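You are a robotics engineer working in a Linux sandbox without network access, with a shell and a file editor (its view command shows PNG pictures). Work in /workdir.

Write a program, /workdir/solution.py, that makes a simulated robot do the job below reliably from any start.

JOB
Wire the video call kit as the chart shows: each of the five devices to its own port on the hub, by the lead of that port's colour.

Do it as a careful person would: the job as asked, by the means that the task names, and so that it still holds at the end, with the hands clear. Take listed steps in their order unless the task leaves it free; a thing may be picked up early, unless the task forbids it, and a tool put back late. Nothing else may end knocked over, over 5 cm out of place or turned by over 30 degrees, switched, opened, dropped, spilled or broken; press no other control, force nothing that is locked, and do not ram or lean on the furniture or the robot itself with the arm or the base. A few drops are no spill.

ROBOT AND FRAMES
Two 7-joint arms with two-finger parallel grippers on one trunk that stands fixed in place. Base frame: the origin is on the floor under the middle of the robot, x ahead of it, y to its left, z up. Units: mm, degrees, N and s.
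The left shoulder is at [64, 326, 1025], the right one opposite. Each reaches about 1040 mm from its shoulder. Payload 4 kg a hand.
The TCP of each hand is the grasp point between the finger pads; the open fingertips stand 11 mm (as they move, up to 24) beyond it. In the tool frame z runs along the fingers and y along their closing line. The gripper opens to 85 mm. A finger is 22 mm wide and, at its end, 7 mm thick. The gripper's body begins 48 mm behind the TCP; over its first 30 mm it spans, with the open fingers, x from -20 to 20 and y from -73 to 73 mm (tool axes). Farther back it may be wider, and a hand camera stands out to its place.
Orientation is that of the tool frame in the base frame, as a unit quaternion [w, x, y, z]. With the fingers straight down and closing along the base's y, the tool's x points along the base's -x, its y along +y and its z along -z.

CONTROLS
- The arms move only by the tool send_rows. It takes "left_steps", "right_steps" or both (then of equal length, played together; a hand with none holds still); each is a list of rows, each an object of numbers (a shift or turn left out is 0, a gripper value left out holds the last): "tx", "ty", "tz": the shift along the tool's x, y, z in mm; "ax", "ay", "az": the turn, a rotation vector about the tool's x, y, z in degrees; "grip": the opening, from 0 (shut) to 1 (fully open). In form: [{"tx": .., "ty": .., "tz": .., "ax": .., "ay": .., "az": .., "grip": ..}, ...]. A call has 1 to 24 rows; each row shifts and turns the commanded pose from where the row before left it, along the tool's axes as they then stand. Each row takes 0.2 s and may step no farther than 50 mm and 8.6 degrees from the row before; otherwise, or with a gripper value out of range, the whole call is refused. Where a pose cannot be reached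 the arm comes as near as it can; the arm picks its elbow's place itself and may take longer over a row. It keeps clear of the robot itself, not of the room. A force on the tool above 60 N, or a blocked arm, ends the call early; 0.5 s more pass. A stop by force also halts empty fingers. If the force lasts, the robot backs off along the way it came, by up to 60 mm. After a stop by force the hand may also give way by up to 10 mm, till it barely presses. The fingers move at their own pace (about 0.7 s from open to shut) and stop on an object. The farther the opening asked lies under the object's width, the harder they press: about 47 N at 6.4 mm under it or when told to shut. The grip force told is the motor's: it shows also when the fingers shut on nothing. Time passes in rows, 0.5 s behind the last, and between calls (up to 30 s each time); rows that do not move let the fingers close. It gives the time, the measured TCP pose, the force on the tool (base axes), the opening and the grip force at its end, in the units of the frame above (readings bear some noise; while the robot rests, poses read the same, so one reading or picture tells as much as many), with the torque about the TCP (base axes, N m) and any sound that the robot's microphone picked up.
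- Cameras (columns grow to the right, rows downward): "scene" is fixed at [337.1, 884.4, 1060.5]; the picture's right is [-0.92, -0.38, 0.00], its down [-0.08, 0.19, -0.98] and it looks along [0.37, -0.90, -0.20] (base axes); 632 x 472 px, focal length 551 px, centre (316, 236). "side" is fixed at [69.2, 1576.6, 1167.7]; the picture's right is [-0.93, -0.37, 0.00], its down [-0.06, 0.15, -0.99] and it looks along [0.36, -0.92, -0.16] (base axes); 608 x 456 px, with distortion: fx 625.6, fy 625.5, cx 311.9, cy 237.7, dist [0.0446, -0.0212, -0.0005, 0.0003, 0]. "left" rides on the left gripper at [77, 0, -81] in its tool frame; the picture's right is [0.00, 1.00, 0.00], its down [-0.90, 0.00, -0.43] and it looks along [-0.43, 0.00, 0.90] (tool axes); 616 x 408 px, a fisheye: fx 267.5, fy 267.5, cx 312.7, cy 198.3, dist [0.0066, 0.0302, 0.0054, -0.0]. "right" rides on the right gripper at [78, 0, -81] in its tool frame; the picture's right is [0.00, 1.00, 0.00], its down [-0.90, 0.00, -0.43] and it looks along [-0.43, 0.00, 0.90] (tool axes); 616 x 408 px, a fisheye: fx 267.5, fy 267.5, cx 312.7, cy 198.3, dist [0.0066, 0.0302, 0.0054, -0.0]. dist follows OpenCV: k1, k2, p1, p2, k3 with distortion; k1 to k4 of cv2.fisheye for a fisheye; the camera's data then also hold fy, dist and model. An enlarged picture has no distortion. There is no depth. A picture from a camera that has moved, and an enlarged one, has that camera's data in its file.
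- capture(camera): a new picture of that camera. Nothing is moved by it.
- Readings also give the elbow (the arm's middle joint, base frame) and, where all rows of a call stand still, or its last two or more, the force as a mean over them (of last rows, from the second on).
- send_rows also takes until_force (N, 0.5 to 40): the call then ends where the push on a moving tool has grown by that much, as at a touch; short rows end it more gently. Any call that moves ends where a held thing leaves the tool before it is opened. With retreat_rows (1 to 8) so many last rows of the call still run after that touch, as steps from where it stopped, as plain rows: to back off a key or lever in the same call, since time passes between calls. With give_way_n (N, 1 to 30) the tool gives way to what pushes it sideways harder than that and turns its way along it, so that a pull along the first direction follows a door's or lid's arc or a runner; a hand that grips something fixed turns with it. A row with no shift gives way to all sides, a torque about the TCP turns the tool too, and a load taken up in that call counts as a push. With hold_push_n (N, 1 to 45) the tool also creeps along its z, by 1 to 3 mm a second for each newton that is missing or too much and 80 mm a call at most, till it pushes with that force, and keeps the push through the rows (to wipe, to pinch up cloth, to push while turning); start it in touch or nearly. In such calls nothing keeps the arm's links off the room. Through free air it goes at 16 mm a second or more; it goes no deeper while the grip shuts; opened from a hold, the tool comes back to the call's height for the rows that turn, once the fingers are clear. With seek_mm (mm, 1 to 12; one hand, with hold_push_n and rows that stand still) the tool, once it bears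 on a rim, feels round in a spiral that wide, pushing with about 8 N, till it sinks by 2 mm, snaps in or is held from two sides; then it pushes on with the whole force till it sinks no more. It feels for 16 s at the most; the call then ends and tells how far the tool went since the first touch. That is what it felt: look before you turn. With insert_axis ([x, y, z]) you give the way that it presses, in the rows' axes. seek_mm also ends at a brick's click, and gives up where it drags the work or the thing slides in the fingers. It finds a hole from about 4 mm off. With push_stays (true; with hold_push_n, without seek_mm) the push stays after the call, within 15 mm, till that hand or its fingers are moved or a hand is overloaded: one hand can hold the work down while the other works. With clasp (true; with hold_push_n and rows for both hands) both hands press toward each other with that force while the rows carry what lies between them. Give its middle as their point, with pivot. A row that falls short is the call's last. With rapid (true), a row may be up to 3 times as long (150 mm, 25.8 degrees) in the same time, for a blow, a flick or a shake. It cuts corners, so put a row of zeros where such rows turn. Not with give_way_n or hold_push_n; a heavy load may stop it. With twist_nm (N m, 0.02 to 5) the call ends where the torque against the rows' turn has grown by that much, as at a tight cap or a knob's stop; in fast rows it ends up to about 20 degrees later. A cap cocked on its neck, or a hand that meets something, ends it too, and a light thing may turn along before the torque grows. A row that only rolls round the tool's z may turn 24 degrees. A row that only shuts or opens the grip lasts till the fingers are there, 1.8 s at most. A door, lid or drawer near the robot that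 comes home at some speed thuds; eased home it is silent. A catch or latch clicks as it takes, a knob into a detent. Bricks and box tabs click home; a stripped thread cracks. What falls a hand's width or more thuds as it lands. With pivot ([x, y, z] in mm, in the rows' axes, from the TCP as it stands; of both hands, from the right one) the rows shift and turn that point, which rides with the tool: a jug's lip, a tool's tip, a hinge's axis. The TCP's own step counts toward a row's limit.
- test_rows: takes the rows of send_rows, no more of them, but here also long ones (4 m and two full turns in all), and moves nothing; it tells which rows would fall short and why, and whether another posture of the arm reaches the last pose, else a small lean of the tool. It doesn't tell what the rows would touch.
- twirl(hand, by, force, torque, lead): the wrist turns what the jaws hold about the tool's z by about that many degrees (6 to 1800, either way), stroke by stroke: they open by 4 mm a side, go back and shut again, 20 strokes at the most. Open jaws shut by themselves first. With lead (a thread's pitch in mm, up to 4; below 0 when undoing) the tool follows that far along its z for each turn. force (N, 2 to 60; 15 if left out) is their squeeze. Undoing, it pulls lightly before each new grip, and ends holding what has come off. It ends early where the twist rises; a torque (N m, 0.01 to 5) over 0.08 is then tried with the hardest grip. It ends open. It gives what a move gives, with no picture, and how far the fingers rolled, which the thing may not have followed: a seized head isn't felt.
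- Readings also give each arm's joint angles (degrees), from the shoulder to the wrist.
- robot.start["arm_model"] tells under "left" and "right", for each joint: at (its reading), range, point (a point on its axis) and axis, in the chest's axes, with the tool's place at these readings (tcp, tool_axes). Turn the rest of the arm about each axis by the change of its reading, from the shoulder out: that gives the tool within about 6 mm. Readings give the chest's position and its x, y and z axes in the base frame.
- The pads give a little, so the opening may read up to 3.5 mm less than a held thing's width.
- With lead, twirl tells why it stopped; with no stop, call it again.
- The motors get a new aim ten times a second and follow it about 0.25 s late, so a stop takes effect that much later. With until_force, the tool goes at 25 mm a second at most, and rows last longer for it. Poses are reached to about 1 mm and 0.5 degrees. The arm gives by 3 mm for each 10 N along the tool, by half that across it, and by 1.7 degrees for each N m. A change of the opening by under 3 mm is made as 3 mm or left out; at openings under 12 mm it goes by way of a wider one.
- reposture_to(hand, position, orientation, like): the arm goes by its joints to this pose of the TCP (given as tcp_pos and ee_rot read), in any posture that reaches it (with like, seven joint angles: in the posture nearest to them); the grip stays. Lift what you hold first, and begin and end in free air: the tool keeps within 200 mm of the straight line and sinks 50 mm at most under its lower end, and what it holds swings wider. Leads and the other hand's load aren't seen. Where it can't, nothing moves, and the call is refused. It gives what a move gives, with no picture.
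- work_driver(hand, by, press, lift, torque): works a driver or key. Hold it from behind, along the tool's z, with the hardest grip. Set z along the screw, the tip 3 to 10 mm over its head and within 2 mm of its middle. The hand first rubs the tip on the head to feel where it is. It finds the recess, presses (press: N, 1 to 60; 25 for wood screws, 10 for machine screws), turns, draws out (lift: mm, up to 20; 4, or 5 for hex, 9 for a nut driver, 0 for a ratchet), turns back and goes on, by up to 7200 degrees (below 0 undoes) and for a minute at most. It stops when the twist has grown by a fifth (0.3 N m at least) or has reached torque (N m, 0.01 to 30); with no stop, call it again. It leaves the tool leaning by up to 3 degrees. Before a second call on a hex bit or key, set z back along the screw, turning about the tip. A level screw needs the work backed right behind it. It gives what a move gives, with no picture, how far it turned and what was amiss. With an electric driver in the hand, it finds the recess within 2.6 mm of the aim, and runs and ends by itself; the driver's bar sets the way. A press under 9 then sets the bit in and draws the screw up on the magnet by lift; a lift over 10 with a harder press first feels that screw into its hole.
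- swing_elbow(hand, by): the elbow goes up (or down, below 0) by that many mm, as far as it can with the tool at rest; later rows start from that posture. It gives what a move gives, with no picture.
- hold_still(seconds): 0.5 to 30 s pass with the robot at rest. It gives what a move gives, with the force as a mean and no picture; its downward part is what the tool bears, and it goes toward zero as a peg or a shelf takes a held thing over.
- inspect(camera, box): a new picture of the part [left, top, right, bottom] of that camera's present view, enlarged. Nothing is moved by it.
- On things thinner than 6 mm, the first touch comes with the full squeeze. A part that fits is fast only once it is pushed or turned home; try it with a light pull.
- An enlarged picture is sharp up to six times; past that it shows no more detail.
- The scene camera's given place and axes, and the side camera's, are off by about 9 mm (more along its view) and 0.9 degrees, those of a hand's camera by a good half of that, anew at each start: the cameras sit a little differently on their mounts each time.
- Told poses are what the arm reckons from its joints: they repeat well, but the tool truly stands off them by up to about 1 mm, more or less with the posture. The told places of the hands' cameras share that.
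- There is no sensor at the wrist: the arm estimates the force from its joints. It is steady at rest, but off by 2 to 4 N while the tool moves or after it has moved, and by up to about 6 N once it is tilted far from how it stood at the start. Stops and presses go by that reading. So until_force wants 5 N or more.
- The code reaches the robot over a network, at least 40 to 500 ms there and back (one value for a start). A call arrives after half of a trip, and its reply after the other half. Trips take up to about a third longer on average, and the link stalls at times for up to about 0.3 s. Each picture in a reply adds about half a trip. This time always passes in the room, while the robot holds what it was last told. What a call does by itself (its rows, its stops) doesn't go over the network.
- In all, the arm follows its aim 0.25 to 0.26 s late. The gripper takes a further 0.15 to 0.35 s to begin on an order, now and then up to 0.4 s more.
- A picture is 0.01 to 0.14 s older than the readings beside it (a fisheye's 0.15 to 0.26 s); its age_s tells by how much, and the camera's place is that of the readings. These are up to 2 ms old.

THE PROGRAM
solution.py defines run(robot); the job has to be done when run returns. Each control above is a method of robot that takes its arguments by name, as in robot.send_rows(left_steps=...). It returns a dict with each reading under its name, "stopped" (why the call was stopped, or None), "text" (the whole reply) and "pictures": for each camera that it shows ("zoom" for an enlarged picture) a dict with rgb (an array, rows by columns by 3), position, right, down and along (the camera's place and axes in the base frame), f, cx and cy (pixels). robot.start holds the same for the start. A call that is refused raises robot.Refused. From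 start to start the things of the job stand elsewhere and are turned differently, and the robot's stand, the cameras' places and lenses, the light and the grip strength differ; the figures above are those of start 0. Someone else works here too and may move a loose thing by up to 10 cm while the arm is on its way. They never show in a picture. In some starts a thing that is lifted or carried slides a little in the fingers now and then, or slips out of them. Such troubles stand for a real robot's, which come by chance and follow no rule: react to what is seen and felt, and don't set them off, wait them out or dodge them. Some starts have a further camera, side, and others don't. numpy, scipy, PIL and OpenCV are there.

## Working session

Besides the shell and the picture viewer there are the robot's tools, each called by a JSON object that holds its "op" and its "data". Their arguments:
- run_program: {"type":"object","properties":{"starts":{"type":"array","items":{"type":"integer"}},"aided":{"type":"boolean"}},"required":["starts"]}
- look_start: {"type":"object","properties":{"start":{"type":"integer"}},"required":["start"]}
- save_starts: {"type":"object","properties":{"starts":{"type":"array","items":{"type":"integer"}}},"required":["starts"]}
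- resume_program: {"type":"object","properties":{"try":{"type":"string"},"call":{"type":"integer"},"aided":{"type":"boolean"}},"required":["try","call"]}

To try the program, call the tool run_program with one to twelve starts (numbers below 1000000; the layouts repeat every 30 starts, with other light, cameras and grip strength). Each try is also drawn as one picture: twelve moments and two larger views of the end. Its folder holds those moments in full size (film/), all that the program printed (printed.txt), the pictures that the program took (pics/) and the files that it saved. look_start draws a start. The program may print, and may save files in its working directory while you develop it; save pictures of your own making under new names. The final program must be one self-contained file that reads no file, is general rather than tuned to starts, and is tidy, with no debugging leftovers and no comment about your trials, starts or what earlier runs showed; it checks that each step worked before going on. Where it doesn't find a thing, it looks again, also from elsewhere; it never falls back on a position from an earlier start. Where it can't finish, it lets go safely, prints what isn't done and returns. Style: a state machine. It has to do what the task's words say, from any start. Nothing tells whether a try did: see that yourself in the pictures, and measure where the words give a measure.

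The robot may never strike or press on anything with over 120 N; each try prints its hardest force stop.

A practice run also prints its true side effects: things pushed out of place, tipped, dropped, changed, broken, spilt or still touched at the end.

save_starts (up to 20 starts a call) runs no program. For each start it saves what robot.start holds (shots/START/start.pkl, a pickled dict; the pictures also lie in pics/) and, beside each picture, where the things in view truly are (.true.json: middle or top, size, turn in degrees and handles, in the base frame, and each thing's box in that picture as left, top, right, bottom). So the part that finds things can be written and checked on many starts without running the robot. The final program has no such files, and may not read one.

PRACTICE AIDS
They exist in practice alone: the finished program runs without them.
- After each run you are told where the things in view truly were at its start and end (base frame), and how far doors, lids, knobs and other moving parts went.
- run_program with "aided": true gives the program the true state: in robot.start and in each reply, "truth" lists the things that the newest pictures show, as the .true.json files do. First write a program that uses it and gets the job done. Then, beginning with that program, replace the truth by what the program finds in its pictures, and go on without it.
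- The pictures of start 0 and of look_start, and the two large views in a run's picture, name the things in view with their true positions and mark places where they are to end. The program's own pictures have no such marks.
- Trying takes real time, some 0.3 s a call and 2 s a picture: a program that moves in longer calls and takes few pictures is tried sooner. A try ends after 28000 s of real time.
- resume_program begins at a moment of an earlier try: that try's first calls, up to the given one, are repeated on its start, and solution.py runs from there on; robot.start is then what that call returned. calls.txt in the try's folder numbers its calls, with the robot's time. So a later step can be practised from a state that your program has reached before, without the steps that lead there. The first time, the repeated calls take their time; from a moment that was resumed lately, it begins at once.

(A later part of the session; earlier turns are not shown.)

```bash
cd /workdir; cat src/dev.py build.py edit.py show.py devlib.py; ./lg 016_start334
```

```text
import time as _time, pickle as _pickle
np.set_printoptions(precision=1, suppress=True, linewidth=220)
_T0 = _time.time(); _DATA = []; _TAG = ['']; _N = [0]
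def log(*a):
    with open('log.txt', 'a') as f: print('%5.0f' % (_time.time() - _T0), *a, file=f)
def log_arm(tag, arm):
    _N[0] += 1
    p, R = arm.pose
    log('  .', tag, arm.name[0], p, 'err', p - arm.aim[0], '%.1f' % np.linalg.norm(turn_between(R, arm.aim[1])), 'F', arm.force, 'w', arm.opening, 't', arm.readings['time'], 'J', arm.joints.round().astype(int), arm.readings['stopped'] or '', [l for l in arm.readings['text'].splitlines() if l.startswith('heard')] or '')
def keep(arm, reply):
    pic = {k: v for k, v in reply['pictures']['zoom'].items() if k != 'rgb'}
    d = dict(hand=arm.name, pic=pic, tag=_TAG[0], truth=reply.get('truth'), pose=arm.pose, error=arm.mount_error.copy(), opening=arm.opening, n=len(_DATA))
    log('  pic', len(_DATA), _TAG[0], arm.name[0])
    _DATA.append(0)
    dump('pic', d)
def dump(kind, d):
    with open('data.pkl', 'ab') as f: _pickle.dump((kind, d), f)
def tag(t): _TAG[0] = t
import sys,re
args=sys.argv[1:]
final='--final' in args; args=[a for a in args if a!='--final']
out='solution.py'
if '-o' in args: i=args.index('-o'); out=args[i+1]; args=args[:i]+args[i+2:]
import glob
parts=sorted(glob.glob('/workdir/src/p*.py'))
t=''.join(open(p).read() for p in parts)
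if final:
    t=''.join(l for l in t.splitlines(True) if '#DEV' not in l)
    t=t.replace('except self.robot.Refused as refusal:','except self.robot.Refused:')
else:
    t+=''.join(open('/workdir/src/'+a+'.py').read() for a in ['dev']+args)
open('/workdir/'+out,'w').write(t); compile(t,out,'exec'); print(out,len(t.splitlines()),'lines')
def sub(f,*pairs):
    p='/workdir/src/'+f+'.py'; t=open(p).read()
    for a,b in zip(pairs[::2],pairs[1::2]):
        assert t.count(a)==1,(t.count(a),a)
        t=t.replace(a,b)
    open(p,'w').write(t)
def between(f,a,b,new):
    p='/workdir/src/'+f+'.py'; t=open(p).read(); i=t.index(a); j=t.index(b,i) if b else len(t)
    open(p,'w').write(t[:i]+new+t[j:])
# show.py cols scale run:t1,t2 run:t..
from devlib import *
ims=[];lab=[]
for a in sys.argv[3:]:
    run,ts=a.split(':'); ts=[int(t) for t in ts.split(',')]
    for d,t in zip(pics_at(run,ts),ts):
        ims.append(Image.open(d['file']).convert('RGB').rotate(180)); lab.append('%s %d %s'%(run,t,d['tag']))
montage(ims,'/workdir/tmp/m.png',int(sys.argv[1]),float(sys.argv[2]),lab)
import pickle, numpy as np, cv2, importlib, sys, subprocess, os
from PIL import Image, ImageDraw
from montage import montage
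np.set_printoptions(precision=1,suppress=True,linewidth=220)
def load(run):
    out=[]
    with open(f'/workdir/runs/{run}/data.pkl','rb') as f:
        while True:
            try: out.append(pickle.load(f))
            except EOFError: break
    import glob
    files=sorted(glob.glob(f'/workdir/runs/{run}/pics/*zoom*.png'),key=lambda f:int(os.path.basename(f).split('_')[0]))
    for d,f in zip([d for k,d in out if k=='pic'],files):
        d['file']=f
        if 'rgb' not in d['pic']: d['pic']=Lazy(d['pic'],f)
    return out
class Lazy(dict):
    def __init__(s,d,f): super().__init__(d); s.f=f
    def __missing__(s,k):
        if k!='rgb': raise KeyError(k)
        return np.array(Image.open(s.f).convert('RGB'))
    def get(s,k,d=None): return s[k] if k=='rgb' else super().get(k,d)
def lib():
    import glob,types
    t=''.join(open(p).read() for p in sorted(glob.glob('/workdir/src/p*.py')))
    t+='\ndef log(*a): pass\ndef log_arm(*a): pass\ndef keep(*a): pass\ndef dump(*a): pass\ndef tag(*a): pass\n'
    open('/workdir/tmp/offl.py','w').write(t); sys.path.insert(0,'/workdir/tmp'); import offl; return offl
def pics(D,tag=None): return [d for k,d in D if k=='pic' and (tag is None or d['tag'].startswith(tag))]
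def draw(S,view,plugs,half=None,size=300):
    im=Image.fromarray(view.rgb); 
    if half:
        c=view.project(plugs[0].position); sc=view.focal/((plugs[0].position-view.position)@view.axes[:,2]); r=half*sc
        box=(c[0]-r,c[1]-r,c[0]+r,c[1]+r); im=im.transform((size,size),Image.EXTENT,box,Image.BILINEAR); f=lambda p:(p-c+r)*size/2/r
    else: f=lambda p:p
    dr=ImageDraw.Draw(im)
    for p in plugs:
        for q in f(view.project(p.at(p.outline(view)[0]))): dr.point(q.tolist(),fill='cyan' if p.colour in('red','yellow') else 'magenta')
        q=f(view.project(p.tip)); dr.ellipse([q[0]-2,q[1]-2,q[0]+2,q[1]+2],outline='cyan')
    return im
def painted(S,d,bare=None):
    v=S.View(d['pic']).corrected(d['error'])
    b=S.table_colour(v,S.grid(np.arange(490,690,7),np.arange(-500,700,7),[740]))
    return S.paint(v,b if b is not None else bare)
def pictimes(run):
    out={}
    for l in open(f'/workdir/runs/{run}/log.txt'):
        w=l.split()
        if len(w)>2 and w[1]=='pic': out[int(w[2])]=int(w[0])
    return out
def pics_at(run,times,D=None):
    D=D or load(run); T=pictimes(run); P=[d for d in pics(D) if 'file' in d]
    return [min(P,key=lambda d:abs(T[d['n']]-t)) for t in times]
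def walk(S,run):
    """yield (kind, data, last picture, painted view maker, time)"""
    D=load(run); T=pictimes(run); bare={}; last=None
    for k,d in D:
        if k=='pic':
            last=d
            if d['tag']=='SURVEY' and d['hand'] not in bare:
                v=S.View(d['pic']).corrected(d['error']); b=S.table_colour(v,S.grid(np.arange(490,690,7),np.arange(-500,700,7),[740]))
                if b is not None: bare[d['hand']]=b
        yield k,d,last,(lambda p=last: S.paint(S.View(p['pic']).corrected(p['error']),bare[p['hand']])),(T[last['n']] if last else 0)
def replay(S,run):
    """yield (time, Scene, arms) for each survey of a run"""
    st=pickle.load(open('/workdir/shots/0/start.pkl','rb')); arms=[S.Arm(None,n,st) for n in ('left','right')]
    kit=object.__new__(S.Kit); V=[]
    for k,d,last,view,t in walk(S,run):
        if k=='kit':
            kit.ports=[S.Port(c,p) for c,p in d['ports']]; kit.axes=d['axes']; kit.inward=kit.axes[:,0]; kit.table=kit.ports[0].place[2]-41.8
        if k=='pic' and d['tag']=='SURVEY': V.append(view)
        if k=='scene':
            for p,w in zip(kit.ports,d['wired']): p.wired=w
            P=[S.Plug(S.SHAPES[c] if isinstance(c,str) else S.Shape(*c),p,a,s) for c,p,a,s in d['plugs']]
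            yield t,(lambda V=V,P=P: S.Scene(kit,[v() for v in V],P)),arms
            V=[]
def showplan(p): return ' '.join(map(str,(p.kind,p.arm.name[0],p.plug.colour,p.plug.shape.kind,p.plug.position[:2].round(),'->',p.port and round(p.port.place[1]),[np.round(a[:2]) if np.ndim(a) else round(a) for a in p.route.args if isinstance(a,(np.ndarray,int,float))],'grip %.1f cost %.1f'%(p.grip.cost,p.cost)))).replace('array','')
 0 == FIND_KIT
 53 kit 14 [3.24, 0.22, 2.28, -0.18, 0.11, 0.19, -3.23, -0.27, -4.01, 0.45, -0.03, -0.21, -0.08, 710.06, 776.39] rms 0.34 [('w', (-284.8)), ('r', (-157.8)), ('g', (-39.5)
 53 == CALIBRATE
 117 kit 55 [4.28, -0.33, -6.39, -0.36, 0.08, 0.18, -2.97, -0.01, -11.34, 0.35, 0.15, -0.25, -0.05, 703.72, 781.54] rms 0.38 [('w', (-283.4)), ('r', (-156.7)), ('g', (-38
 117 pad r 1.24 4.11
 117 pad r 1.85 4.38
 117 pad l -0.00 0.28
 117 pad l 0.42 0.11
 118 kit 55 [3.93, -0.29, -6.04, -0.45, 0.12, 0.15, -3.15, 3.08, -11.11, 0.69, 0.16, -0.24, -0.01, 704.48, 781.93] rms 0.43 [('w', (-283.7)), ('r', (-156.9)), ('g', (-39.
 118 == SURVEY
 161 plan wire l blue flat [640. 460.] -> 205 [array([580., 490.])] grip 0.1 cost 31.1
 178 close flat [639.9 461.6 744.2] yaw 62.4 pitch -0.5 roll -1.6 [[1.0, 1.0], [0.81, 0.81]]
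 178 grip 29 [-1.9 0. 21.8] tilt 15 lean 0 cost 0.1
 184 touch True short -1.3
 187 width 16.8
 189 held blue [1.4, 0.7, 0.0, 0.2, 0.0, 0.2] tip [ 1.4 0.8 -0. ] score 1.00 w 16.8
 286 held blue [-0.6, -0.2, -0.0, 0.3, 0.2, 0.1] tip [-0.6 -0.1 -0.1] score 1.00 w 16.8
 286 hole blue [0.0, 0.13, -0.69]
 298 PUSH blue 0 9 depth 3.1 - off [ 0.1 -0.3] [-0.3 -0.7 1. ]
 303 PUSH blue 0 18 depth 5.0 - off [-0. -0.3] [-1.1 -0.3 -0.9]
 308 PUSH blue 0 40 depth 9.9 snap off [-0.1 -0.8] [-3.6 0.7 1.2]
 313 SEAT blue [-0.03, 0.15, 0.0] score 1.00
 313 == SURVEY
 355 plan wire l blue flat [545. 435.] -> 500 [] grip 0.7 cost -27.0
 370 close flat [543.4 436.5 744.7] yaw 85.8 pitch -0.9 roll -1.7 [[1.0, 1.0], [0.82, 0.79]]
 370 grip 29 [-1.9 -0. 21.8] tilt 15 lean -0 cost 0.1
 374 touch True short -1.0
 377 width 16.8
 379 held blue [0.7, 0.7, -0.0, 0.3, 0.0, 0.1] tip [ 0.7 0.7 -0. ] score 1.00 w 16.8
 413 held blue [0.0, -0.2, 0.0, 0.3, -0.2, 0.4] tip [ 0. -0.1 0.1] score 0.68 w 17.2
 413 hole blue [0.0, -0.26, -0.61]
 426 PUSH blue 0 9 depth 1.8 - off [ 0.4 -0.5] [ 0. -1.1 -0.7]
 434 held blue [-0.2, 0.1, -0.0, -0.1, 0.0, -0.1] tip [-0.2 0. -0. ] score 0.89 w 17.2
 434 hole blue [0.0, 0.07, -0.25]
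 443 PUSH blue 1 9 depth 2.4 - off [-0. 2.3] [ 0.3 -0.6 0.9]
 448 PUSH blue 1 18 depth 6.5 - off [0.6 2.2] [-2. 0.8 2. ]
 453 PUSH blue 1 40 depth 9.7 - off [ 0.8 -0.2] [-31.7 -6.6 9.5]
 462 held blue [-0.2, -0.1, 0.0, -0.7, -0.2, 0.2] tip [-0.2 0. 0.1] score 0.63 w 16.8
 462 hole blue [0.0, -0.15, -0.76]
 473 PUSH blue 2 9 depth 2.5 - off [ 0.2 -2.1] [ 0.4 -1.5 -2. ]
 477 PUSH blue 2 18 depth 2.5 - off [ 0.7 -2.5] [-1. -1.4 -0.1]
 484 held blue [-0.4, 0.0, -0.0, 0.1, -0.0, 0.1] tip [-0.4 0.1 0. ] score 0.88 w 16.8
 484 hole blue [0.0, 0.44, -0.37]
 494 PUSH blue 3 9 depth 4.9 - off [0.7 4.3] [-0.1 -0.8 -0.5]
 498 PUSH blue 3 18 depth 4.9 - off [0.5 4.3] [-2.6 -1.6 1.8]
 504 PUSH blue 3 40 depth 6.8 - off [0.4 3.4] [-28.6 -5.3 6.9]
 512 held blue [-1.2, -0.0, -0.0, 0.2, 0.0, 0.0] tip [-1.2 0. -0. ] score 0.86 w 16.8
 512 hole blue [0.0, -0.17, -1.18]
 521 PUSH blue 4 9 depth 1.2 - off [ 0.8 -3.3] [-0.6 -1.6 -2.2]
 527 held blue [0.4, -0.0, -0.0, 0.1, -0.0, 0.2] tip [0.4 0. 0. ] score 0.88 w 16.8
 527 hole blue [0.0, 0.25, -1.91]
 536 PUSH blue 5 9 depth 1.2 - off [2.5 0.5] [-0.2 0.2 -1.8]
 543 held blue [0.4, -0.2, -0.0, 0.3, 0.0, 0.2] tip [ 0.4 -0.1 -0. ] score 0.88 w 16.8
 543 hole blue [0.0, -0.08, -1.26]
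 551 PUSH blue 6 9 depth 1.2 - off [-1.6 -0.5] [ 0.3 -0.8 -1.3]
 554 == SET_DOWN
 554 lay (array([599.5, 498.7, 740.1]), 90, 0)
 576 == LET_GO
 585 == SURVEY
 616 plan wire l blue flat [600. 499.] -> 500 [] grip 0.1 cost -21.5
 628 close flat [598.7 499.5 745.4] yaw 80.8 pitch -2.8 roll -2.2 [[1.0, 1.0], [0.82, 0.79]]
 628 grip 29 [-1.9 0. 21.8] tilt 15 lean 0 cost 0.1
 632 touch True short -1.1
 635 width 17.2
 636 held blue [1.6, 0.6, -0.0, 0.4, 0.0, 0.1] tip [ 1.6 0.6 -0. ] score 1.00 w 17.2
 656 held blue [0.1, -0.0, 0.1, 0.2, -0.3, 0.7] tip [0.1 0.3 0.2] score 0.82 w 16.8
 656 hole blue [0.0, -0.12, -0.7]
 666 PUSH blue 0 9 depth 5.3 - off [0.4 0.1] [3.2 1.4 0. ]
 670 PUSH blue 0 18 depth 10.4 snap off [ 0.7 -0.1] [-13.5 -0.1 4.7]
 675 SEAT blue [-0.65, -0.39, 0.0] score 1.00
 675 == SURVEY
 708 plan wire l green flat [528. 114.] -> 161 [] grip 0.1 cost 31.6
 721 close flat [526.8 117.2 747.9] yaw 95.4 pitch -3.1 roll -2.0 [[1.0, 1.0], [0.93, 0.84]]
 721 grip 28 [-1.9 0. 20.2] tilt 15 lean 0 cost 0.3
 725 touch True short -0.6
 727 width 16.1
 727 held green [0.9, 0.8, -0.0, 0.2, 0.0, 0.2] tip [ 0.9 0.9 -0. ] score 1.00 w 16.1
 753 held green [-0.8, -0.6, -0.1, 0.1, 0.2, 0.1] tip [-0.8 -0.6 -0.1] score 1.00 w 16.1
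 753 hole green [0.0, 0.17, -0.73]
 768 PUSH green 0 9 depth 8.4 - off [-0.5 -0.1] [-0.2 -0.6 -1.3]
 773 PUSH green 0 18 depth 13.3 snap off [-0.3 -0.1] [-1.5 0.4 -0.6]
 777 SEAT green [0.07, -0.55, -0.0] score 1.00
 777 == SURVEY
 810 plan wire r green flat [657. 108.] -> -39 [] grip 1.4 cost -26.2
 817 close flat [664.7 108.5 737.5] yaw -8.1 pitch 10.4 roll -7.8 [[0.94, 0.8], [0.85, 0.72]]
 817 barred 32.76190476190476
 820 plan pull l green cord [627. 154.] -> None [array([579., 4.]), array([-0., -1.]), 54] grip 0.0 cost 0.0
 839 == SURVEY
 862 plan wire r green flat [657. 109.] -> -39 [] grip 1.4 cost -26.2
 870 close flat [657.6 109.7 745.7] yaw -7.2 pitch 0.2 roll -0.7 [[1.0, 1.0], [0.85, 0.87]]
 870 grip 28 [-5.8 0. 21.3] tilt 15 lean 0 cost 2.8
 873 touch True short -0.5
 875 width 16.1
 876 held green [0.6, -0.4, -0.0, 0.0, 0.0, -0.4] tip [ 0.6 -0.6 -0. ] score 1.00 w 16.1
 904 held green [0.6, -0.0, 0.0, 0.2, 0.0, 0.0] tip [ 0.6 -0. -0. ] score 1.00 w 16.1
 904 hole green [0.0, -0.01, 0.47]
 914 PUSH green 0 9 depth 9.6 - off [ 0.2 -0.5] [-0.7 -1.1 -0.2]
 918 PUSH green 0 18 depth 14.6 snap off [ 0. -0.6] [-1.5 -0.8 -1.5]
 921 SEAT green [0.64, 0.32, 0.0] score 1.00
 921 == SURVEY
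 946 plan pull l white cord [615. -52.] -> None [array([619., 73.]), array([0., 1.]), 47] grip 0.9 cost 49.8
 959 grip 16 [ 0. 0. 22.] tilt 0 lean 0 cost 16.4
 963 touch True short -0.1
 966 width 3.2
 1007 == LET_GO
 1026 == SURVEY
 1054 plan wire r white flat [617. 67.] -> -284 [array([579., -24.])] grip 0.1 cost 27.2
 1061 close flat [619.3 65.5 752.5] yaw 85.3 pitch -2.1 roll 0.4 [[1.0, 0.98], [0.51, 0.38]]
 1061 grip 33 [-1.9 -0. 17.9] tilt 15 lean -0 cost 0.1
 1064 touch False short -0.0
 1065 width 21.2
 1068 held white [-3.3, -0.8, -0.0, 0.4, 0.0, -0.5] tip [-3.3 -1. -0. ] score 0.76 w 21.2
 1094 STOPPED stopped in row 15 (right hand): the force on the tool changed by as much as was asked; the commanded pose now lies on the row's line, as far along as the to
 1094 == SET_DOWN
 1094 lay (array([579.5, -29.4, 740.1]), 90, 0)
 1125 == LET_GO
 1142 == SURVEY
 1171 plan wire l red round [522. 392.] -> 73 [] grip 0.7 cost 33.4
 1183 close round [520.1 392.1 747.2] yaw 71.9 pitch 1.1 roll -0.5 [[1.0, 1.0]]
 1183 grip 24 [-1.9 -0. 21.2] tilt 15 lean 0 cost 0.1
 1186 touch True short -0.2
 1188 width 12.0
 1189 held red [-0.1, 0.8, 0.0, -0.0, -0.0, 0.4] tip [-0.1 0.9 0. ] score 1.00 w 12.0
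 1227 held red [0.2, -0.4, 0.0, 0.0, -0.0, -0.2] tip [ 0.2 -0.5 0. ] score 1.00 w 12.0
 1227 hole red [0.0, 0.02, -0.55]
 1241 PUSH red 0 9 depth 10.4 - off [0. 0.1] [-0.6 -0.5 -0.2]
 1245 PUSH red 0 18 depth 15.2 snap off [-0. 0.1] [-1.1 -0.9 -0.9]
 1249 SEAT red [-1.25, -0.17, -0.0] score 1.00
 1249 == SURVEY
 1280 plan pull l red cord [557. 295.] -> None [array([559., 95.]), array([0., 1.]), 68] grip 0.0 cost 15.7
 1290 grip 16 [ 0. 0. 22.] tilt 0 lean 0 cost 1.4
 1293 touch True short -0.1
 1296 width 2.8
 1344 == LET_GO
 1364 == SURVEY
 1393 plan wire r red round [518. 110.] -> -157 [] grip 0.1 cost -29.7
 1401 close round [522. 111.9 753.8] yaw 110.4 pitch -11.1 roll 4.2 [[1.0, 0.98]]
 1401 grip 24 [-1.9 -0. 18.2] tilt 15 lean 3 cost 1.2
 1405 touch False short 0.2
 1407 width 12.0
 1408 held red [-4.3, -1.3, -0.0, 0.1, 0.0, -0.2] tip [-4.3 -1.4 -0. ] score 0.97 w 12.0
 1452 held red [-0.1, 0.7, -0.0, -0.1, 0.1, 0.2] tip [-0.1 0.8 -0.1] score 0.99 w 12.0
 1452 hole red [0.0, 0.45, 0.63]
 1459 PUSH red 0 9 depth -4.8 - off [ 0.6 -1.2] [ 0.7 -1.1 -0.6]
 1464 held red [1.4, 0.1, 0.0, -0.0, -0.0, -0.1] tip [1.4 0.1 0. ] score 1.00 w 12.0
 1464 hole red [0.0, 0.14, -0.07]
 1473 PUSH red 1 9 depth 1.2 - off [0.2 1.6] [ 0.6 -0.5 -1. ]
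 1479 held red [-0.2, 0.1, -0.0, -0.1, 0.0, 0.1] tip [-0.2 0.1 -0. ] score 1.00 w 12.0
 1479 hole red [0.0, 0.35, -0.11]
< truncated lines 275-304 >
...3 - off [-0.8 1.4] [ 1.5 -0.3 -0.1]
 1685 PUSH red 1 18 depth 11.7 snap off [-0.7 1.4] [-3.4 -1.5 -0.2]
 1689 SEAT red [1.67, 0.52, 0.0] score 1.00
 1689 == SURVEY
 1716 plan wire l yellow flat [ 541. -111.] -> 368 [array([560., 233.])] grip 23.3 cost 36.5
 1728 close flat [585.7 -93.9 741.3] yaw 109.8 pitch 3.7 roll 6.1 [[0.98, 0.93], [0.96, 0.91]]
 1728 grip 28 [-1.9 0. 28.4] tilt 6 lean -15 cost 21.7
 1732 touch True short -1.7
 1734 width 16.1
 1735 held yellow [4.1, 0.4, -0.0, -1.6, 0.0, 0.1] tip [ 4.1 0.5 -0. ] score 0.66 w 16.1
 1809 held yellow [-1.0, -0.4, 0.0, -4.0, -0.2, 0.5] tip [-1. -0.2 0.1] score 0.93 w 16.1
 1809 hole yellow [0.0, 0.37, 0.32]
 1817 PUSH yellow 0 9 depth 6.2 - off [-0.5 0. ] [ 0.8 -2. -0.4]
 1820 PUSH yellow 0 18 depth 6.1 - off [-0.5 0.3] [-0.9 -0.2 -1.7]
 1825 PUSH yellow 0 40 depth 5.7 - off [-1.4 -1. ] [-32.9 5. 9.1]
 1831 held yellow [-0.2, 0.2, 0.1, -2.7, -0.2, -0.2] tip [-0.2 0.2 0.1] score 0.97 w 16.1
 1831 hole yellow [0.0, 0.3, 0.88]
 1838 PUSH yellow 1 9 depth 6.1 - off [0.1 1.9] [ 0. -0.7 -2.2]
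 1841 PUSH yellow 1 18 depth 6.0 - off [0.1 1.6] [-2.5 -1.3 -1. ]
 1846 PUSH yellow 1 40 depth 6.1 - off [-0.6 -1.1] [-32.6 4.6 7.7]
 1852 held yellow [-0.1, -0.2, 0.1, -2.7, -0.2, 0.4] tip [-0.1 -0. 0.2] score 0.94 w 16.1
 1852 hole yellow [0.0, 0.25, 1.46]
 1859 PUSH yellow 2 9 depth 6.5 - off [ 0.3 -1. ] [-1.9 -1.2 -2.2]
 1861 PUSH yellow 2 18 depth 6.5 - off [ 0.5 -0.8] [-0.9 -0.2 -1.8]
 1866 PUSH yellow 2 40 depth 6.6 - off [-0.1 -3. ] [-32.5 5.7 10.8]
 1873 held yellow [-1.8, 0.3, 0.0, -2.7, -0.2, -0.1] tip [-1.8 0.2 0.1] score 0.97 w 16.1
 1873 hole yellow [0.0, 0.96, 0.22]
 1880 PUSH yellow 3 9 depth 5.4 - off [-0. 2.8] [-0.9 -1.2 0.7]
 1883 PUSH yellow 3 18 depth 5.2 - off [0.1 2.1] [-0.8 -0.8 -0.1]
 1888 PUSH yellow 3 40 depth 4.8 - off [-0.3 -0.3] [-31.7 5. 7.4]
 1893 held yellow [0.6, -0.1, 0.1, -1.6, -0.2, 0.2] tip [ 0.6 -0.1 0.2] score 0.97 w 16.1
 1893 hole yellow [0.0, 0.62, 1.46]
 1900 PUSH yellow 4 9 depth 5.6 - off [ 0.2 -2.8] [-0.7 -1.9 0.1]
 1903 PUSH yellow 4 18 depth 7.5 - off [-1.1 -6. ] [-0.5 -0.2 -0.7]
 1908 PUSH yellow 4 40 depth 7.4 - off [-1.3 -7.3] [-33.1 4.7 11.4]
 1914 held yellow [0.8, -0.2, 0.1, -1.6, -0.2, 0.5] tip [0.8 0.1 0.2] score 0.95 w 16.1
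 1914 hole yellow [0.0, 0.45, -0.24]
 1920 PUSH yellow 5 9 depth 5.3 - off [1. 0.5] [ 0.5 -0.2 -0.9]
 1923 PUSH yellow 5 18 depth 5.3 - off [1.5 0.6] [ 0.1 -0.6 -0.8]
 1928 PUSH yellow 5 40 depth 5.3 - off [ 0.5 -1.9] [-33.7 5.6 9.3]
 1934 held yellow [0.5, -0.4, 0.1, -1.2, -0.2, 0.3] tip [ 0.5 -0.3 0.2] score 0.93 w 16.1
 1934 hole yellow [0.0, -0.24, -0.13]
 1942 PUSH yellow 6 9 depth 5.9 - off [-0.2 0.4] [-1.3 -1.6 -0.1]
 1945 PUSH yellow 6 18 depth 5.7 - off [-0.9 0.3] [-0.2 -2.1 -0.3]
 1951 PUSH yellow 6 40 depth 5.7 - off [-1.2 -1.8] [-33. 5.9 7.6]
 1953 == SET_DOWN
 1954 lay (array([559.5, 242.2, 740.1]), 90, 0)
 1958 == LET_GO
 1973 == SURVEY
 2002 plan wire l yellow flat [676. 376.] -> 368 [] grip 0.1 cost 8.2
 2011 close flat [684.2 377.7 739.6] yaw 0.7 pitch 14.4 roll 1.8 [[0.97, 0.9], [1.0, 1.0]]
 2011 barred None
 2012 plan wire r white flat [ 595. -226.] -> -284 [array([579., -74.])] grip 0.1 cost 23.4
 2025 close flat [ 598.6 -226.5 739.5] yaw -45.0 pitch 9.0 roll -9.7 [[0.96, 0.96], [0.84, 0.71]]
 2025 grip 33 [-1.9 -0. 35. ] tilt 15 lean 0 cost 0.1
 2029 touch False short -2.1
 2032 width 22.1
 2034 held white [4.8, -0.0, 0.0, 3.8, 0.0, -0.8] tip [ 4.8 -0.4 0. ] score 0.83 w 22.1
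 2153 held white [0.5, -0.4, 0.0, -0.4, -0.0, 0.2] tip [ 0.5 -0.4 0. ] score 0.81 w 21.6
 2153 hole white [0.0, 0.04, 1.17]
 2161 PUSH white 0 9 depth 6.3 - off [-0.6 0.4] [ 0.6 0.4 -0.6]
 2163 PUSH white 0 18 depth 6.5 - off [-0.6 0.7] [-1.6 -0.1 -0.9]
 2167 PUSH white 0 40 depth 7.5 - off [ 0.3 -2.2] [-2.6 -0.3 -0.1]
 2172 held white [-1.6, 0.5, 0.0, -2.6, -0.1, 0.2] tip [-1.6 0.6 0.1] score 0.93 w 21.2
 2172 hole white [0.0, -0.24, 1.25]
 2180 PUSH white 1 9 depth 5.7 - off [-0.4 1. ] [-0.2 1.4 -0.6]
 2182 PUSH white 1 18 depth 5.7 - off [-0.1 1.3] [-0.1 -0.1 -1. ]
 2186 PUSH white 1 40 depth 6.1 - off [ 1. -0.4] [-3. -0.6 -0.1]
 2191 held white [0.4, 0.0, 0.1, -1.3, -0.1, 0.6] tip [0.4 0.3 0.1] score 0.89 w 21.2
 2191 hole white [0.0, 0.21, 1.48]
 2198 PUSH white 2 9 depth 6.2 - off [-0. -1.8] [-0.4 -0.5 -1.1]
 2201 PUSH white 2 18 depth 6.1 - off [-0.1 -1.4] [-0.4 0.2 -1. ]
 2205 PUSH white 2 40 depth 6.1 - off [ 0.4 -2.8] [-3. 0.3 -0.9]
 2210 held white [0.3, 0.1, 0.1, -1.0, -0.1, 0.6] tip [0.3 0.3 0.1] score 0.94 w 21.2
 2210 hole white [0.0, -0.57, 0.75]
 2218 PUSH white 3 9 depth 5.9 - off [-0.9 2.7] [-0.9 -0.1 -0.8]
 2221 PUSH white 3 18 depth 6.0 - off [-0.2 2.6] [-1.1 0.2 -2.6]
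 2225 PUSH white 3 40 depth 5.9 - off [-0.2 1.4] [-3.2 0.4 0.5]
 2231 held white [-0.0, -0.3, 0.0, -1.0, -0.1, 0.2] tip [-0. -0.2 0.1] score 0.95 w 21.2
 2231 hole white [0.0, -0.32, -0.15]
 2242 PUSH white 4 9 depth 8.8 - off [ 0. -3.2] [-1.5 0.4 -2.1]
 2247 PUSH white 4 18 depth 8.9 - off [-0. -3.3] [-2. 0.2 -1.3]
 2252 PUSH white 4 40 depth 8.7 - off [ 0.2 -3.6] [-3.5 -0.7 0. ]
 2259 held white [0.1, 0.3, 0.1, -0.7, -0.1, 0.5] tip [0.1 0.5 0.1] score 0.91 w 21.2
 2259 hole white [0.0, 0.31, 0.76]
 2268 PUSH white 5 9 depth 6.3 - off [ 1.1 -0.6] [-1.3 0.7 -1. ]
 2271 PUSH white 5 18 depth 6.2 - off [1.1 0.6] [-0.4 0.5 -0.7]
 2275 PUSH white 5 40 depth 6.1 - off [ 1.4 -1.5] [-4.9 0.2 0. ]
 2281 held white [0.2, -0.6, 0.0, -1.0, -0.1, -0.3] tip [ 0.2 -0.7 0.1] score 0.89 w 21.2
 2281 hole white [0.0, -0.62, 0.86]
 2289 PUSH white 6 9 depth 6.5 - off [-0.8 0.3] [-1.5 -0.1 -0.8]
 2292 PUSH white 6 18 depth 6.3 - off [-0.4 -0. ] [-0.8 -0.2 -1.5]
 2297 PUSH white 6 40 depth 6.0 - off [-0.4 -1.7] [-2. 0.9 -1.4]
 2298 == SET_DOWN
 2299 lay (array([579.5, -84.7, 740.1]), -30, 0)
 2329 == LET_GO
 2339 == SURVEY
 2365 plan wire l yellow flat [676. 377.] -> 368 [] grip 0.1 cost 8.2
 2378 close flat [683.6 377.4 740.5] yaw 0.3 pitch 13.0 roll -0.9 [[0.95, 0.9], [1.0, 1.0]]
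 2378 barred None
 2380 plan wire l white flat [578. -72.] -> 117 [] grip 0.1 cost 17.5
 2388 close flat [586.8 -67. 741.5] yaw 33.2 pitch 25.0 roll 7.7 [[0.96, 0.92], [0.82, 0.62]]
 2388 grip 33 [-8.3 0. 56. ] tilt 28 lean -1 cost 18.4
 2392 touch False short -4.2
 2394 width 2.3
 2398 == SURVEY
 2426 plan wire l yellow flat [676. 377.] -> 368 [] grip 0.1 cost 8.2
 2435 close flat [684.4 377.2 739.6] yaw 0.3 pitch 15.9 roll -0.9 [[0.97, 0.91], [1.0, 1.0]]
 2435 barred None
 2436 plan wire l white flat [582. -72.] -> 117 [] grip 0.1 cost 25.5
 2445 close flat [580. -70.8 749.9] yaw 27.9 pitch 14.6 roll 0.9 [[1.0, 1.0], [0.83, 0.85]]
 2446 grip 33 [-1.9 0. 21.4] tilt 15 lean -0 cost 0.1
 2451 touch False short 0.1
 2453 width 21.2
 2454 held white [0.0, 0.7, -0.0, -0.6, 0.0, 0.2] tip [ 0. 0.8 -0. ] score 1.00 w 21.2
 2495 held white [0.1, -0.3, -0.0, 0.7, 0.1, 0.4] tip [ 0.1 -0.1 -0. ] score 0.96 w 20.7
 2495 hole white [0.0, -0.09, -0.46]
 2505 PUSH white 0 9 depth 2.1 - off [0.5 1.2] [-0.6 0.6 1.2]
 2510 PUSH white 0 18 depth 7.9 snap off [0.5 1.5] [ 2. -0.2 0.6]
 2514 SEAT white [-1.4, 0.34, -0.0] score 1.00
 2514 == SURVEY
 2543 plan wire l yellow flat [677. 376.] -> 368 [] grip 0.1 cost 8.2
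 2551 close on side [675.3 377.7 750.2] yaw 0.8 pitch -0.2 roll 0.5 [[0.8, 0.84], [1.0, 1.0]]
 2552 plan pull l white cord [507. 88.] -> None [array([ 579., -112.]), array([-0., -1.]), 407] grip 0.0 cost 26.7
 2562 grip 16 [ 0. 0. 22.] tilt 0 lean 0 cost 0.1
 2566 touch True short -0.1
 2568 width 2.1
 2579 STOPPED stopped in row 8 (left hand): the force on the tool changed by as much as was asked; the commanded pose now lies on the row's line, as far along as the tool
 2579 == SET_DOWN
 2579 lay (array([579.5, -99. , 740.1]), -90, 0)
 2607 == LET_GO
 2618 == SURVEY
 2656 plan wire l yellow flat [676. 377.] -> 368 [] grip 0.1 cost 8.2
 2666 close flat [675.9 376.8 749.9] yaw 0.5 pitch 6.4 roll 0.6 [[0.57, 0.58], [0.4, 0.79]]
 2666 grip 28 [-5.8 0. 20.4] tilt 15 lean -0 cost 1.4
 2670 touch True short -1.2
 2672 width 14.0
 2674 held yellow [-4.4, 0.4, -0.0, 0.1, 0.0, 0.2] tip [-4.4 0.5 -0. ] score 0.68 w 14.0
 2674 == SET_DOWN
 2674 == LET_GO
 2681 == SURVEY
 2720 plan wire l yellow flat [676. 376.] -> 368 [] grip 0.1 cost 16.2
 2731 close on side [675. 377.1 750.5] yaw -0.5 pitch -1.2 roll 0.5 [[0.75, 0.92], [1.0, 1.0]]
 2732 plan wire r white flat [548. 31.] -> -284 [] grip 49.5 cost 20.7
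 2743 close flat [550.8 32.3 746.3] yaw 26.4 pitch 0.9 roll 3.4 [[0.93, 1.0], [0.82, 0.91]]
 2744 grip 26 [-2. 0. 19.8] tilt 8 lean -0 cost 7.8
 2752 touch True short 3.3
 2758 width 20.7
 2760 held white [0.4, -0.9, -0.0, -0.8, 0.0, -0.4] tip [ 0.4 -1. -0. ] score 1.00 w 20.7
 2806 held white [-0.3, 0.6, -0.0, -0.3, 0.1, -0.2] tip [-0.3 0.5 -0.1] score 1.00 w 20.7
 2806 hole white [0.0, -0.35, 1.57]
 2816 PUSH white 0 9 depth 6.1 - off [-0.1 -0.9] [-2.1 -0.2 -2.3]
 2819 PUSH white 0 18 depth 6.2 - off [-0.1 -1. ] [-1.3 -0.8 -2.2]
 2824 PUSH white 0 40 depth 10.6 - off [-0.3 -2.7] [-36.9 3.9 7. ]
 2831 held white [-1.4, 0.0, -0.0, 0.2, 0.0, 0.1] tip [-1.4 0.1 -0. ] score 1.00 w 20.7
 2831 hole white [0.0, -0.91, 1.9]
 2839 PUSH white 1 9 depth 2.8 - off [-0.4 1.3] [-1.8 0. -1. ]
 2841 PUSH white 1 18 depth 2.8 - off [-0.2 1. ] [-1.8 0.9 -1.3]
 2847 held white [-0.1, 0.3, 0.0, 0.2, 0.0, 0.1] tip [-0.1 0.3 -0. ] score 1.00 w 20.7
 2847 hole white [0.0, -0.62, 0.42]
 2857 PUSH white 2 9 depth 6.8 - off [ 0.4 -0.8] [-0.9 0.1 -1.6]
 2861 PUSH white 2 18 depth 11.4 snap off [ 0.1 -1.3] [-15.2 0.3 2.4]
 2865 SEAT white [1.07, -0.63, 0.0] score 0.95
 2865 == SURVEY
 2889 plan wire l yellow flat [677. 376.] -> 368 [] grip 0.1 cost 16.2
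 2901 close on side [678.7 376.6 748.4] yaw -0.6 pitch 0.7 roll 0.6 [[0.85, 0.91], [0.97, 0.97]]
 2902 plan pull l yellow cord [545. 283.] -> None [array([579., 158.]), array([-0., -1.]), 40] grip 0.0 cost 31.7
 2915 grip 16 [ 0. 0. 22.] tilt 0 lean 0 cost 0.0
 2918 touch True short -0.1
 2920 width 2.3
 2947 == LET_GO
 2959 == SURVEY
 2982 plan wire l yellow flat [594. 174.] -> 249 [] grip 0.1 cost 17.6
 2993 close flat [594.7 173.1 749.4] yaw -61.9 pitch 0.1 roll -1.8 [[1.0, 0.99], [0.9, 0.61]]
 2993 grip 28 [-1.9 -0. 18.6] tilt 15 lean 0 cost 0.1
 2997 touch True short -0.9
 2998 width 16.1
 2999 held yellow [-2.2, -0.0, -0.0, 0.8, 0.1, 0.0] tip [-2.2 0. -0.1] score 1.00 w 16.1
 3018 held yellow [0.0, 0.1, -0.1, 0.4, 0.4, -0.2] tip [ 0. 0. -0.3] score 1.00 w 16.1
 3018 hole yellow [0.0, 0.09, -0.39]
 3025 PUSH yellow 0 9 depth 0.4 - off [-0. 0.9] [0.8 0.3 0.8]
 3031 held yellow [-0.0, 0.3, -0.1, 0.1, 0.3, 0.3] tip [-0. 0.4 -0.2] score 1.00 w 16.1
 3031 hole yellow [0.0, 0.49, -0.82]
 3040 PUSH yellow 1 9 depth 5.7 - off [-0.8 1.6] [ 0.7 -0.6 -0.4]
 3043 PUSH yellow 1 18 depth 10.9 snap off [-0.6 1.6] [-1.1 0.6 -0.4]
 3047 SEAT yellow [-0.76, 1.44, -0.0] score 1.00
 3047 == SURVEY
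 3065 plan wire l yellow flat [674. 374.] -> 368 [] grip 1.4 cost -28.6
 3071 close flat [679.6 375.6 741.1] yaw 19.6 pitch 10.5 roll 2.1 [[0.99, 0.99], [0.9, 0.89]]
 3071 grip 28 [-1.9 0. 30. ] tilt 15 lean -0 cost 0.1
 3074 touch True short -1.6
 3076 width 16.1
 3077 held yellow [4.5, 0.1, -0.0, 0.6, 0.0, -0.2] tip [ 4.5 -0.1 -0. ] score 0.96 w 16.1
 3093 held yellow [0.3, -0.3, -0.0, 0.1, 0.2, 0.4] tip [ 0.3 -0.1 -0.2] score 0.98 w 16.1
 3093 hole yellow [0.0, 0.3, -0.4]
 3102 PUSH yellow 0 9 depth 11.2 - off [-0.3 -2.8] [ 1.1 0.3 -3. ]
 3106 PUSH yellow 0 18 depth 12.6 - off [-0.5 -3.1] [-1.4 -0.6 -3.8]
 3110 PUSH yellow 0 40 depth 13.4 - off [-0.3 -4.8] [-4.2 -1.6 -0.5]
 3116 held yellow [-0.0, 0.2, 0.0, -0.2, -0.0, -0.1] tip [-0. 0.1 0. ] score 0.97 w 16.1
 3116 hole yellow [0.0, -0.49, -1.24]
 3125 PUSH yellow 1 9 depth 8.9 - off [-0.4 1.9] [ 0.1 1.4 -0.8]
 3128 PUSH yellow 1 18 depth 8.9 - off [-0.2 1.9] [-0.9 -1. -0.2]
 3133 PUSH yellow 1 40 depth 9.1 - off [ 1.1 -0.1] [ 0.7 -0.4 -0.9]
 3139 held yellow [-5.4, 0.0, -0.0, -0.1, 0.0, 0.3] tip [-5.4 0.2 -0.1] score 0.97 w 16.1
 3139 hole yellow [0.0, -0.02, 0.3]
 3149 PUSH yellow 2 9 depth 10.2 - off [ 0.1 -3.2] [-0.1 -0.3 -2.6]
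 3153 PUSH yellow 2 18 depth 12.1 - off [-0. -3.6] [-2.4 -0.8 -3.1]
 3157 PUSH yellow 2 40 depth 12.5 - off [-0.1 -5. ] [-4.6 -1.4 1.2]
 3162 held yellow [-0.9, 0.1, 0.1, -0.3, -0.2, -0.6] tip [-0.9 -0.1 0.2] score 0.97 w 16.1
 3162 hole yellow [0.0, -0.14, -1.33]
 3173 PUSH yellow 3 9 depth 7.1 - off [-0.3 2.6] [ 1.1 -0.2 -0.6]
 3176 PUSH yellow 3 18 depth 7.2 - off [0.2 3.6] [-1. -1.2 -0.1]
 3181 PUSH yellow 3 40 depth 8.7 - off [1.5 0.3] [ 0.7 -0.2 -0.8]
 3187 held yellow [-6.8, 0.3, -0.0, -0.3, 0.0, 0.1] tip [-6.8 0.4 -0.1] score 0.75 w 16.1
 3187 hole yellow [0.0, -0.49, -0.69]
 3195 PUSH yellow 4 9 depth 4.1 - off [ 0.6 -1.1] [0.1 0.1 1.6]
 3199 PUSH yellow 4 18 depth 9.1 - off [ 0.4 -1.3] [-0.8 0.7 2.4]
 3202 PUSH yellow 4 40 depth 9.2 - off [ 0.4 -1.5] [-3.1 -0.2 3.6]
 3207 held yellow [0.5, 0.0, 0.1, -0.2, 0.0, -0.1] tip [0.5 0. 0. ] score 1.00 w 16.1
 3207 hole yellow [0.0, -0.14, -1.37]
 3216 PUSH yellow 5 9 depth 9.2 - off [ 0.2 -0.5] [-0.6 -0.5 -1.3]
 3219 PUSH yellow 5 18 depth 9.3 - off [ 0.2 -0.6] [-2.9 -2.6 0.3]
 3223 PUSH yellow 5 40 depth 9.2 - off [-0.1 -0.8] [-4.8 -1. 2. ]
 3229 held yellow [0.2, 0.4, 0.0, -0.1, 0.0, 0.0] tip [0.2 0.4 0. ] score 1.00 w 16.1
 3229 hole yellow [0.0, -0.75, -1.45]
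 3237 PUSH yellow 6 9 depth 6.5 - off [ 0.6 -0.4] [-1.9 1.1 0.5]
 3241 PUSH yellow 6 18 depth 9.2 - off [ 0.4 -0.3] [-3. 1.5 -0.1]
 3245 PUSH yellow 6 40 depth 9.2 - off [ 0.2 -0.7] [-5.4 0.3 2.1]
 3247 == SET_DOWN
 3247 lay (array([559.5, 442.9, 740.1]), 30, 0)
 3267 == LET_GO
 3275 == SURVEY
 3304 plan wire l yellow flat [560. 436.] -> 368 [] grip 1.3 cost -20.7
 3313 close flat [558.9 438.4 744.2] yaw 75.8 pitch 2.5 roll 2.8 [[1.0, 1.0], [0.92, 0.89]]
 3313 grip 28 [-1.9 0. 24.9] tilt 15 lean -0 cost 0.1
 3317 touch True short -1.1
 3318 width 16.1
 3319 held yellow [3.4, 0.5, 0.0, -0.4, -0.0, 0.0] tip [3.4 0.5 0. ] score 1.00 w 16.1
 3337 held yellow [-0.2, -0.4, -0.0, -0.2, 0.0, 0.1] tip [-0.2 -0.3 -0. ] score 1.00 w 16.1
 3337 hole yellow [0.0, 0.17, -0.37]
 3347 PUSH yellow 0 9 depth 9.9 - off [ 0.2 -1.4] [ 1. -1.4 0.2]
 3350 PUSH yellow 0 18 depth 10.8 - off [ 0.1 -1.3] [-0.2 -0.1 -0.6]
 3353 PUSH yellow 0 40 depth 11.3 - off [ 0.2 -2.4] [-4. -1. -0.3]
 3359 held yellow [0.2, -0.1, 0.0, -0.2, -0.1, -0.3] tip [ 0.2 -0.2 0.1] score 1.00 w 16.1
 3359 hole yellow [0.0, 0.87, -0.54]
 3369 PUSH yellow 1 9 depth 10.0 - off [-0.7 -1.4] [ 3.9 1.4 -3.9]
 3373 PUSH yellow 1 18 depth 10.4 - off [-0.5 -1.5] [-2.2 -0.2 -4.1]
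 3378 PUSH yellow 1 40 depth 12.6 - off [-0.7 -2.4] [-5.3 -0.4 0.3]
 3383 held yellow [-1.2, -0.3, 0.0, -0.1, -0.1, -0.1] tip [-1.2 -0.4 0.1] score 1.00 w 16.1
 3383 hole yellow [0.0, 0.63, -0.24]
 3392 PUSH yellow 2 9 depth 9.3 - off [-0.5 -2. ] [ 3.7 -1.5 -1.9]
 3395 PUSH yellow 2 18 depth 10.5 - off [-0.7 -2.1] [-0.6 -0.9 -1.4]
 3400 PUSH yellow 2 40 depth 16.6 snap off [-0.9 -4.4] [-3.7 -1.6 0.4]
 3404 SEAT yellow [-0.3, -0.55, -0.0] score 1.00
 3404 == SURVEY
 3431 == FINISH
```

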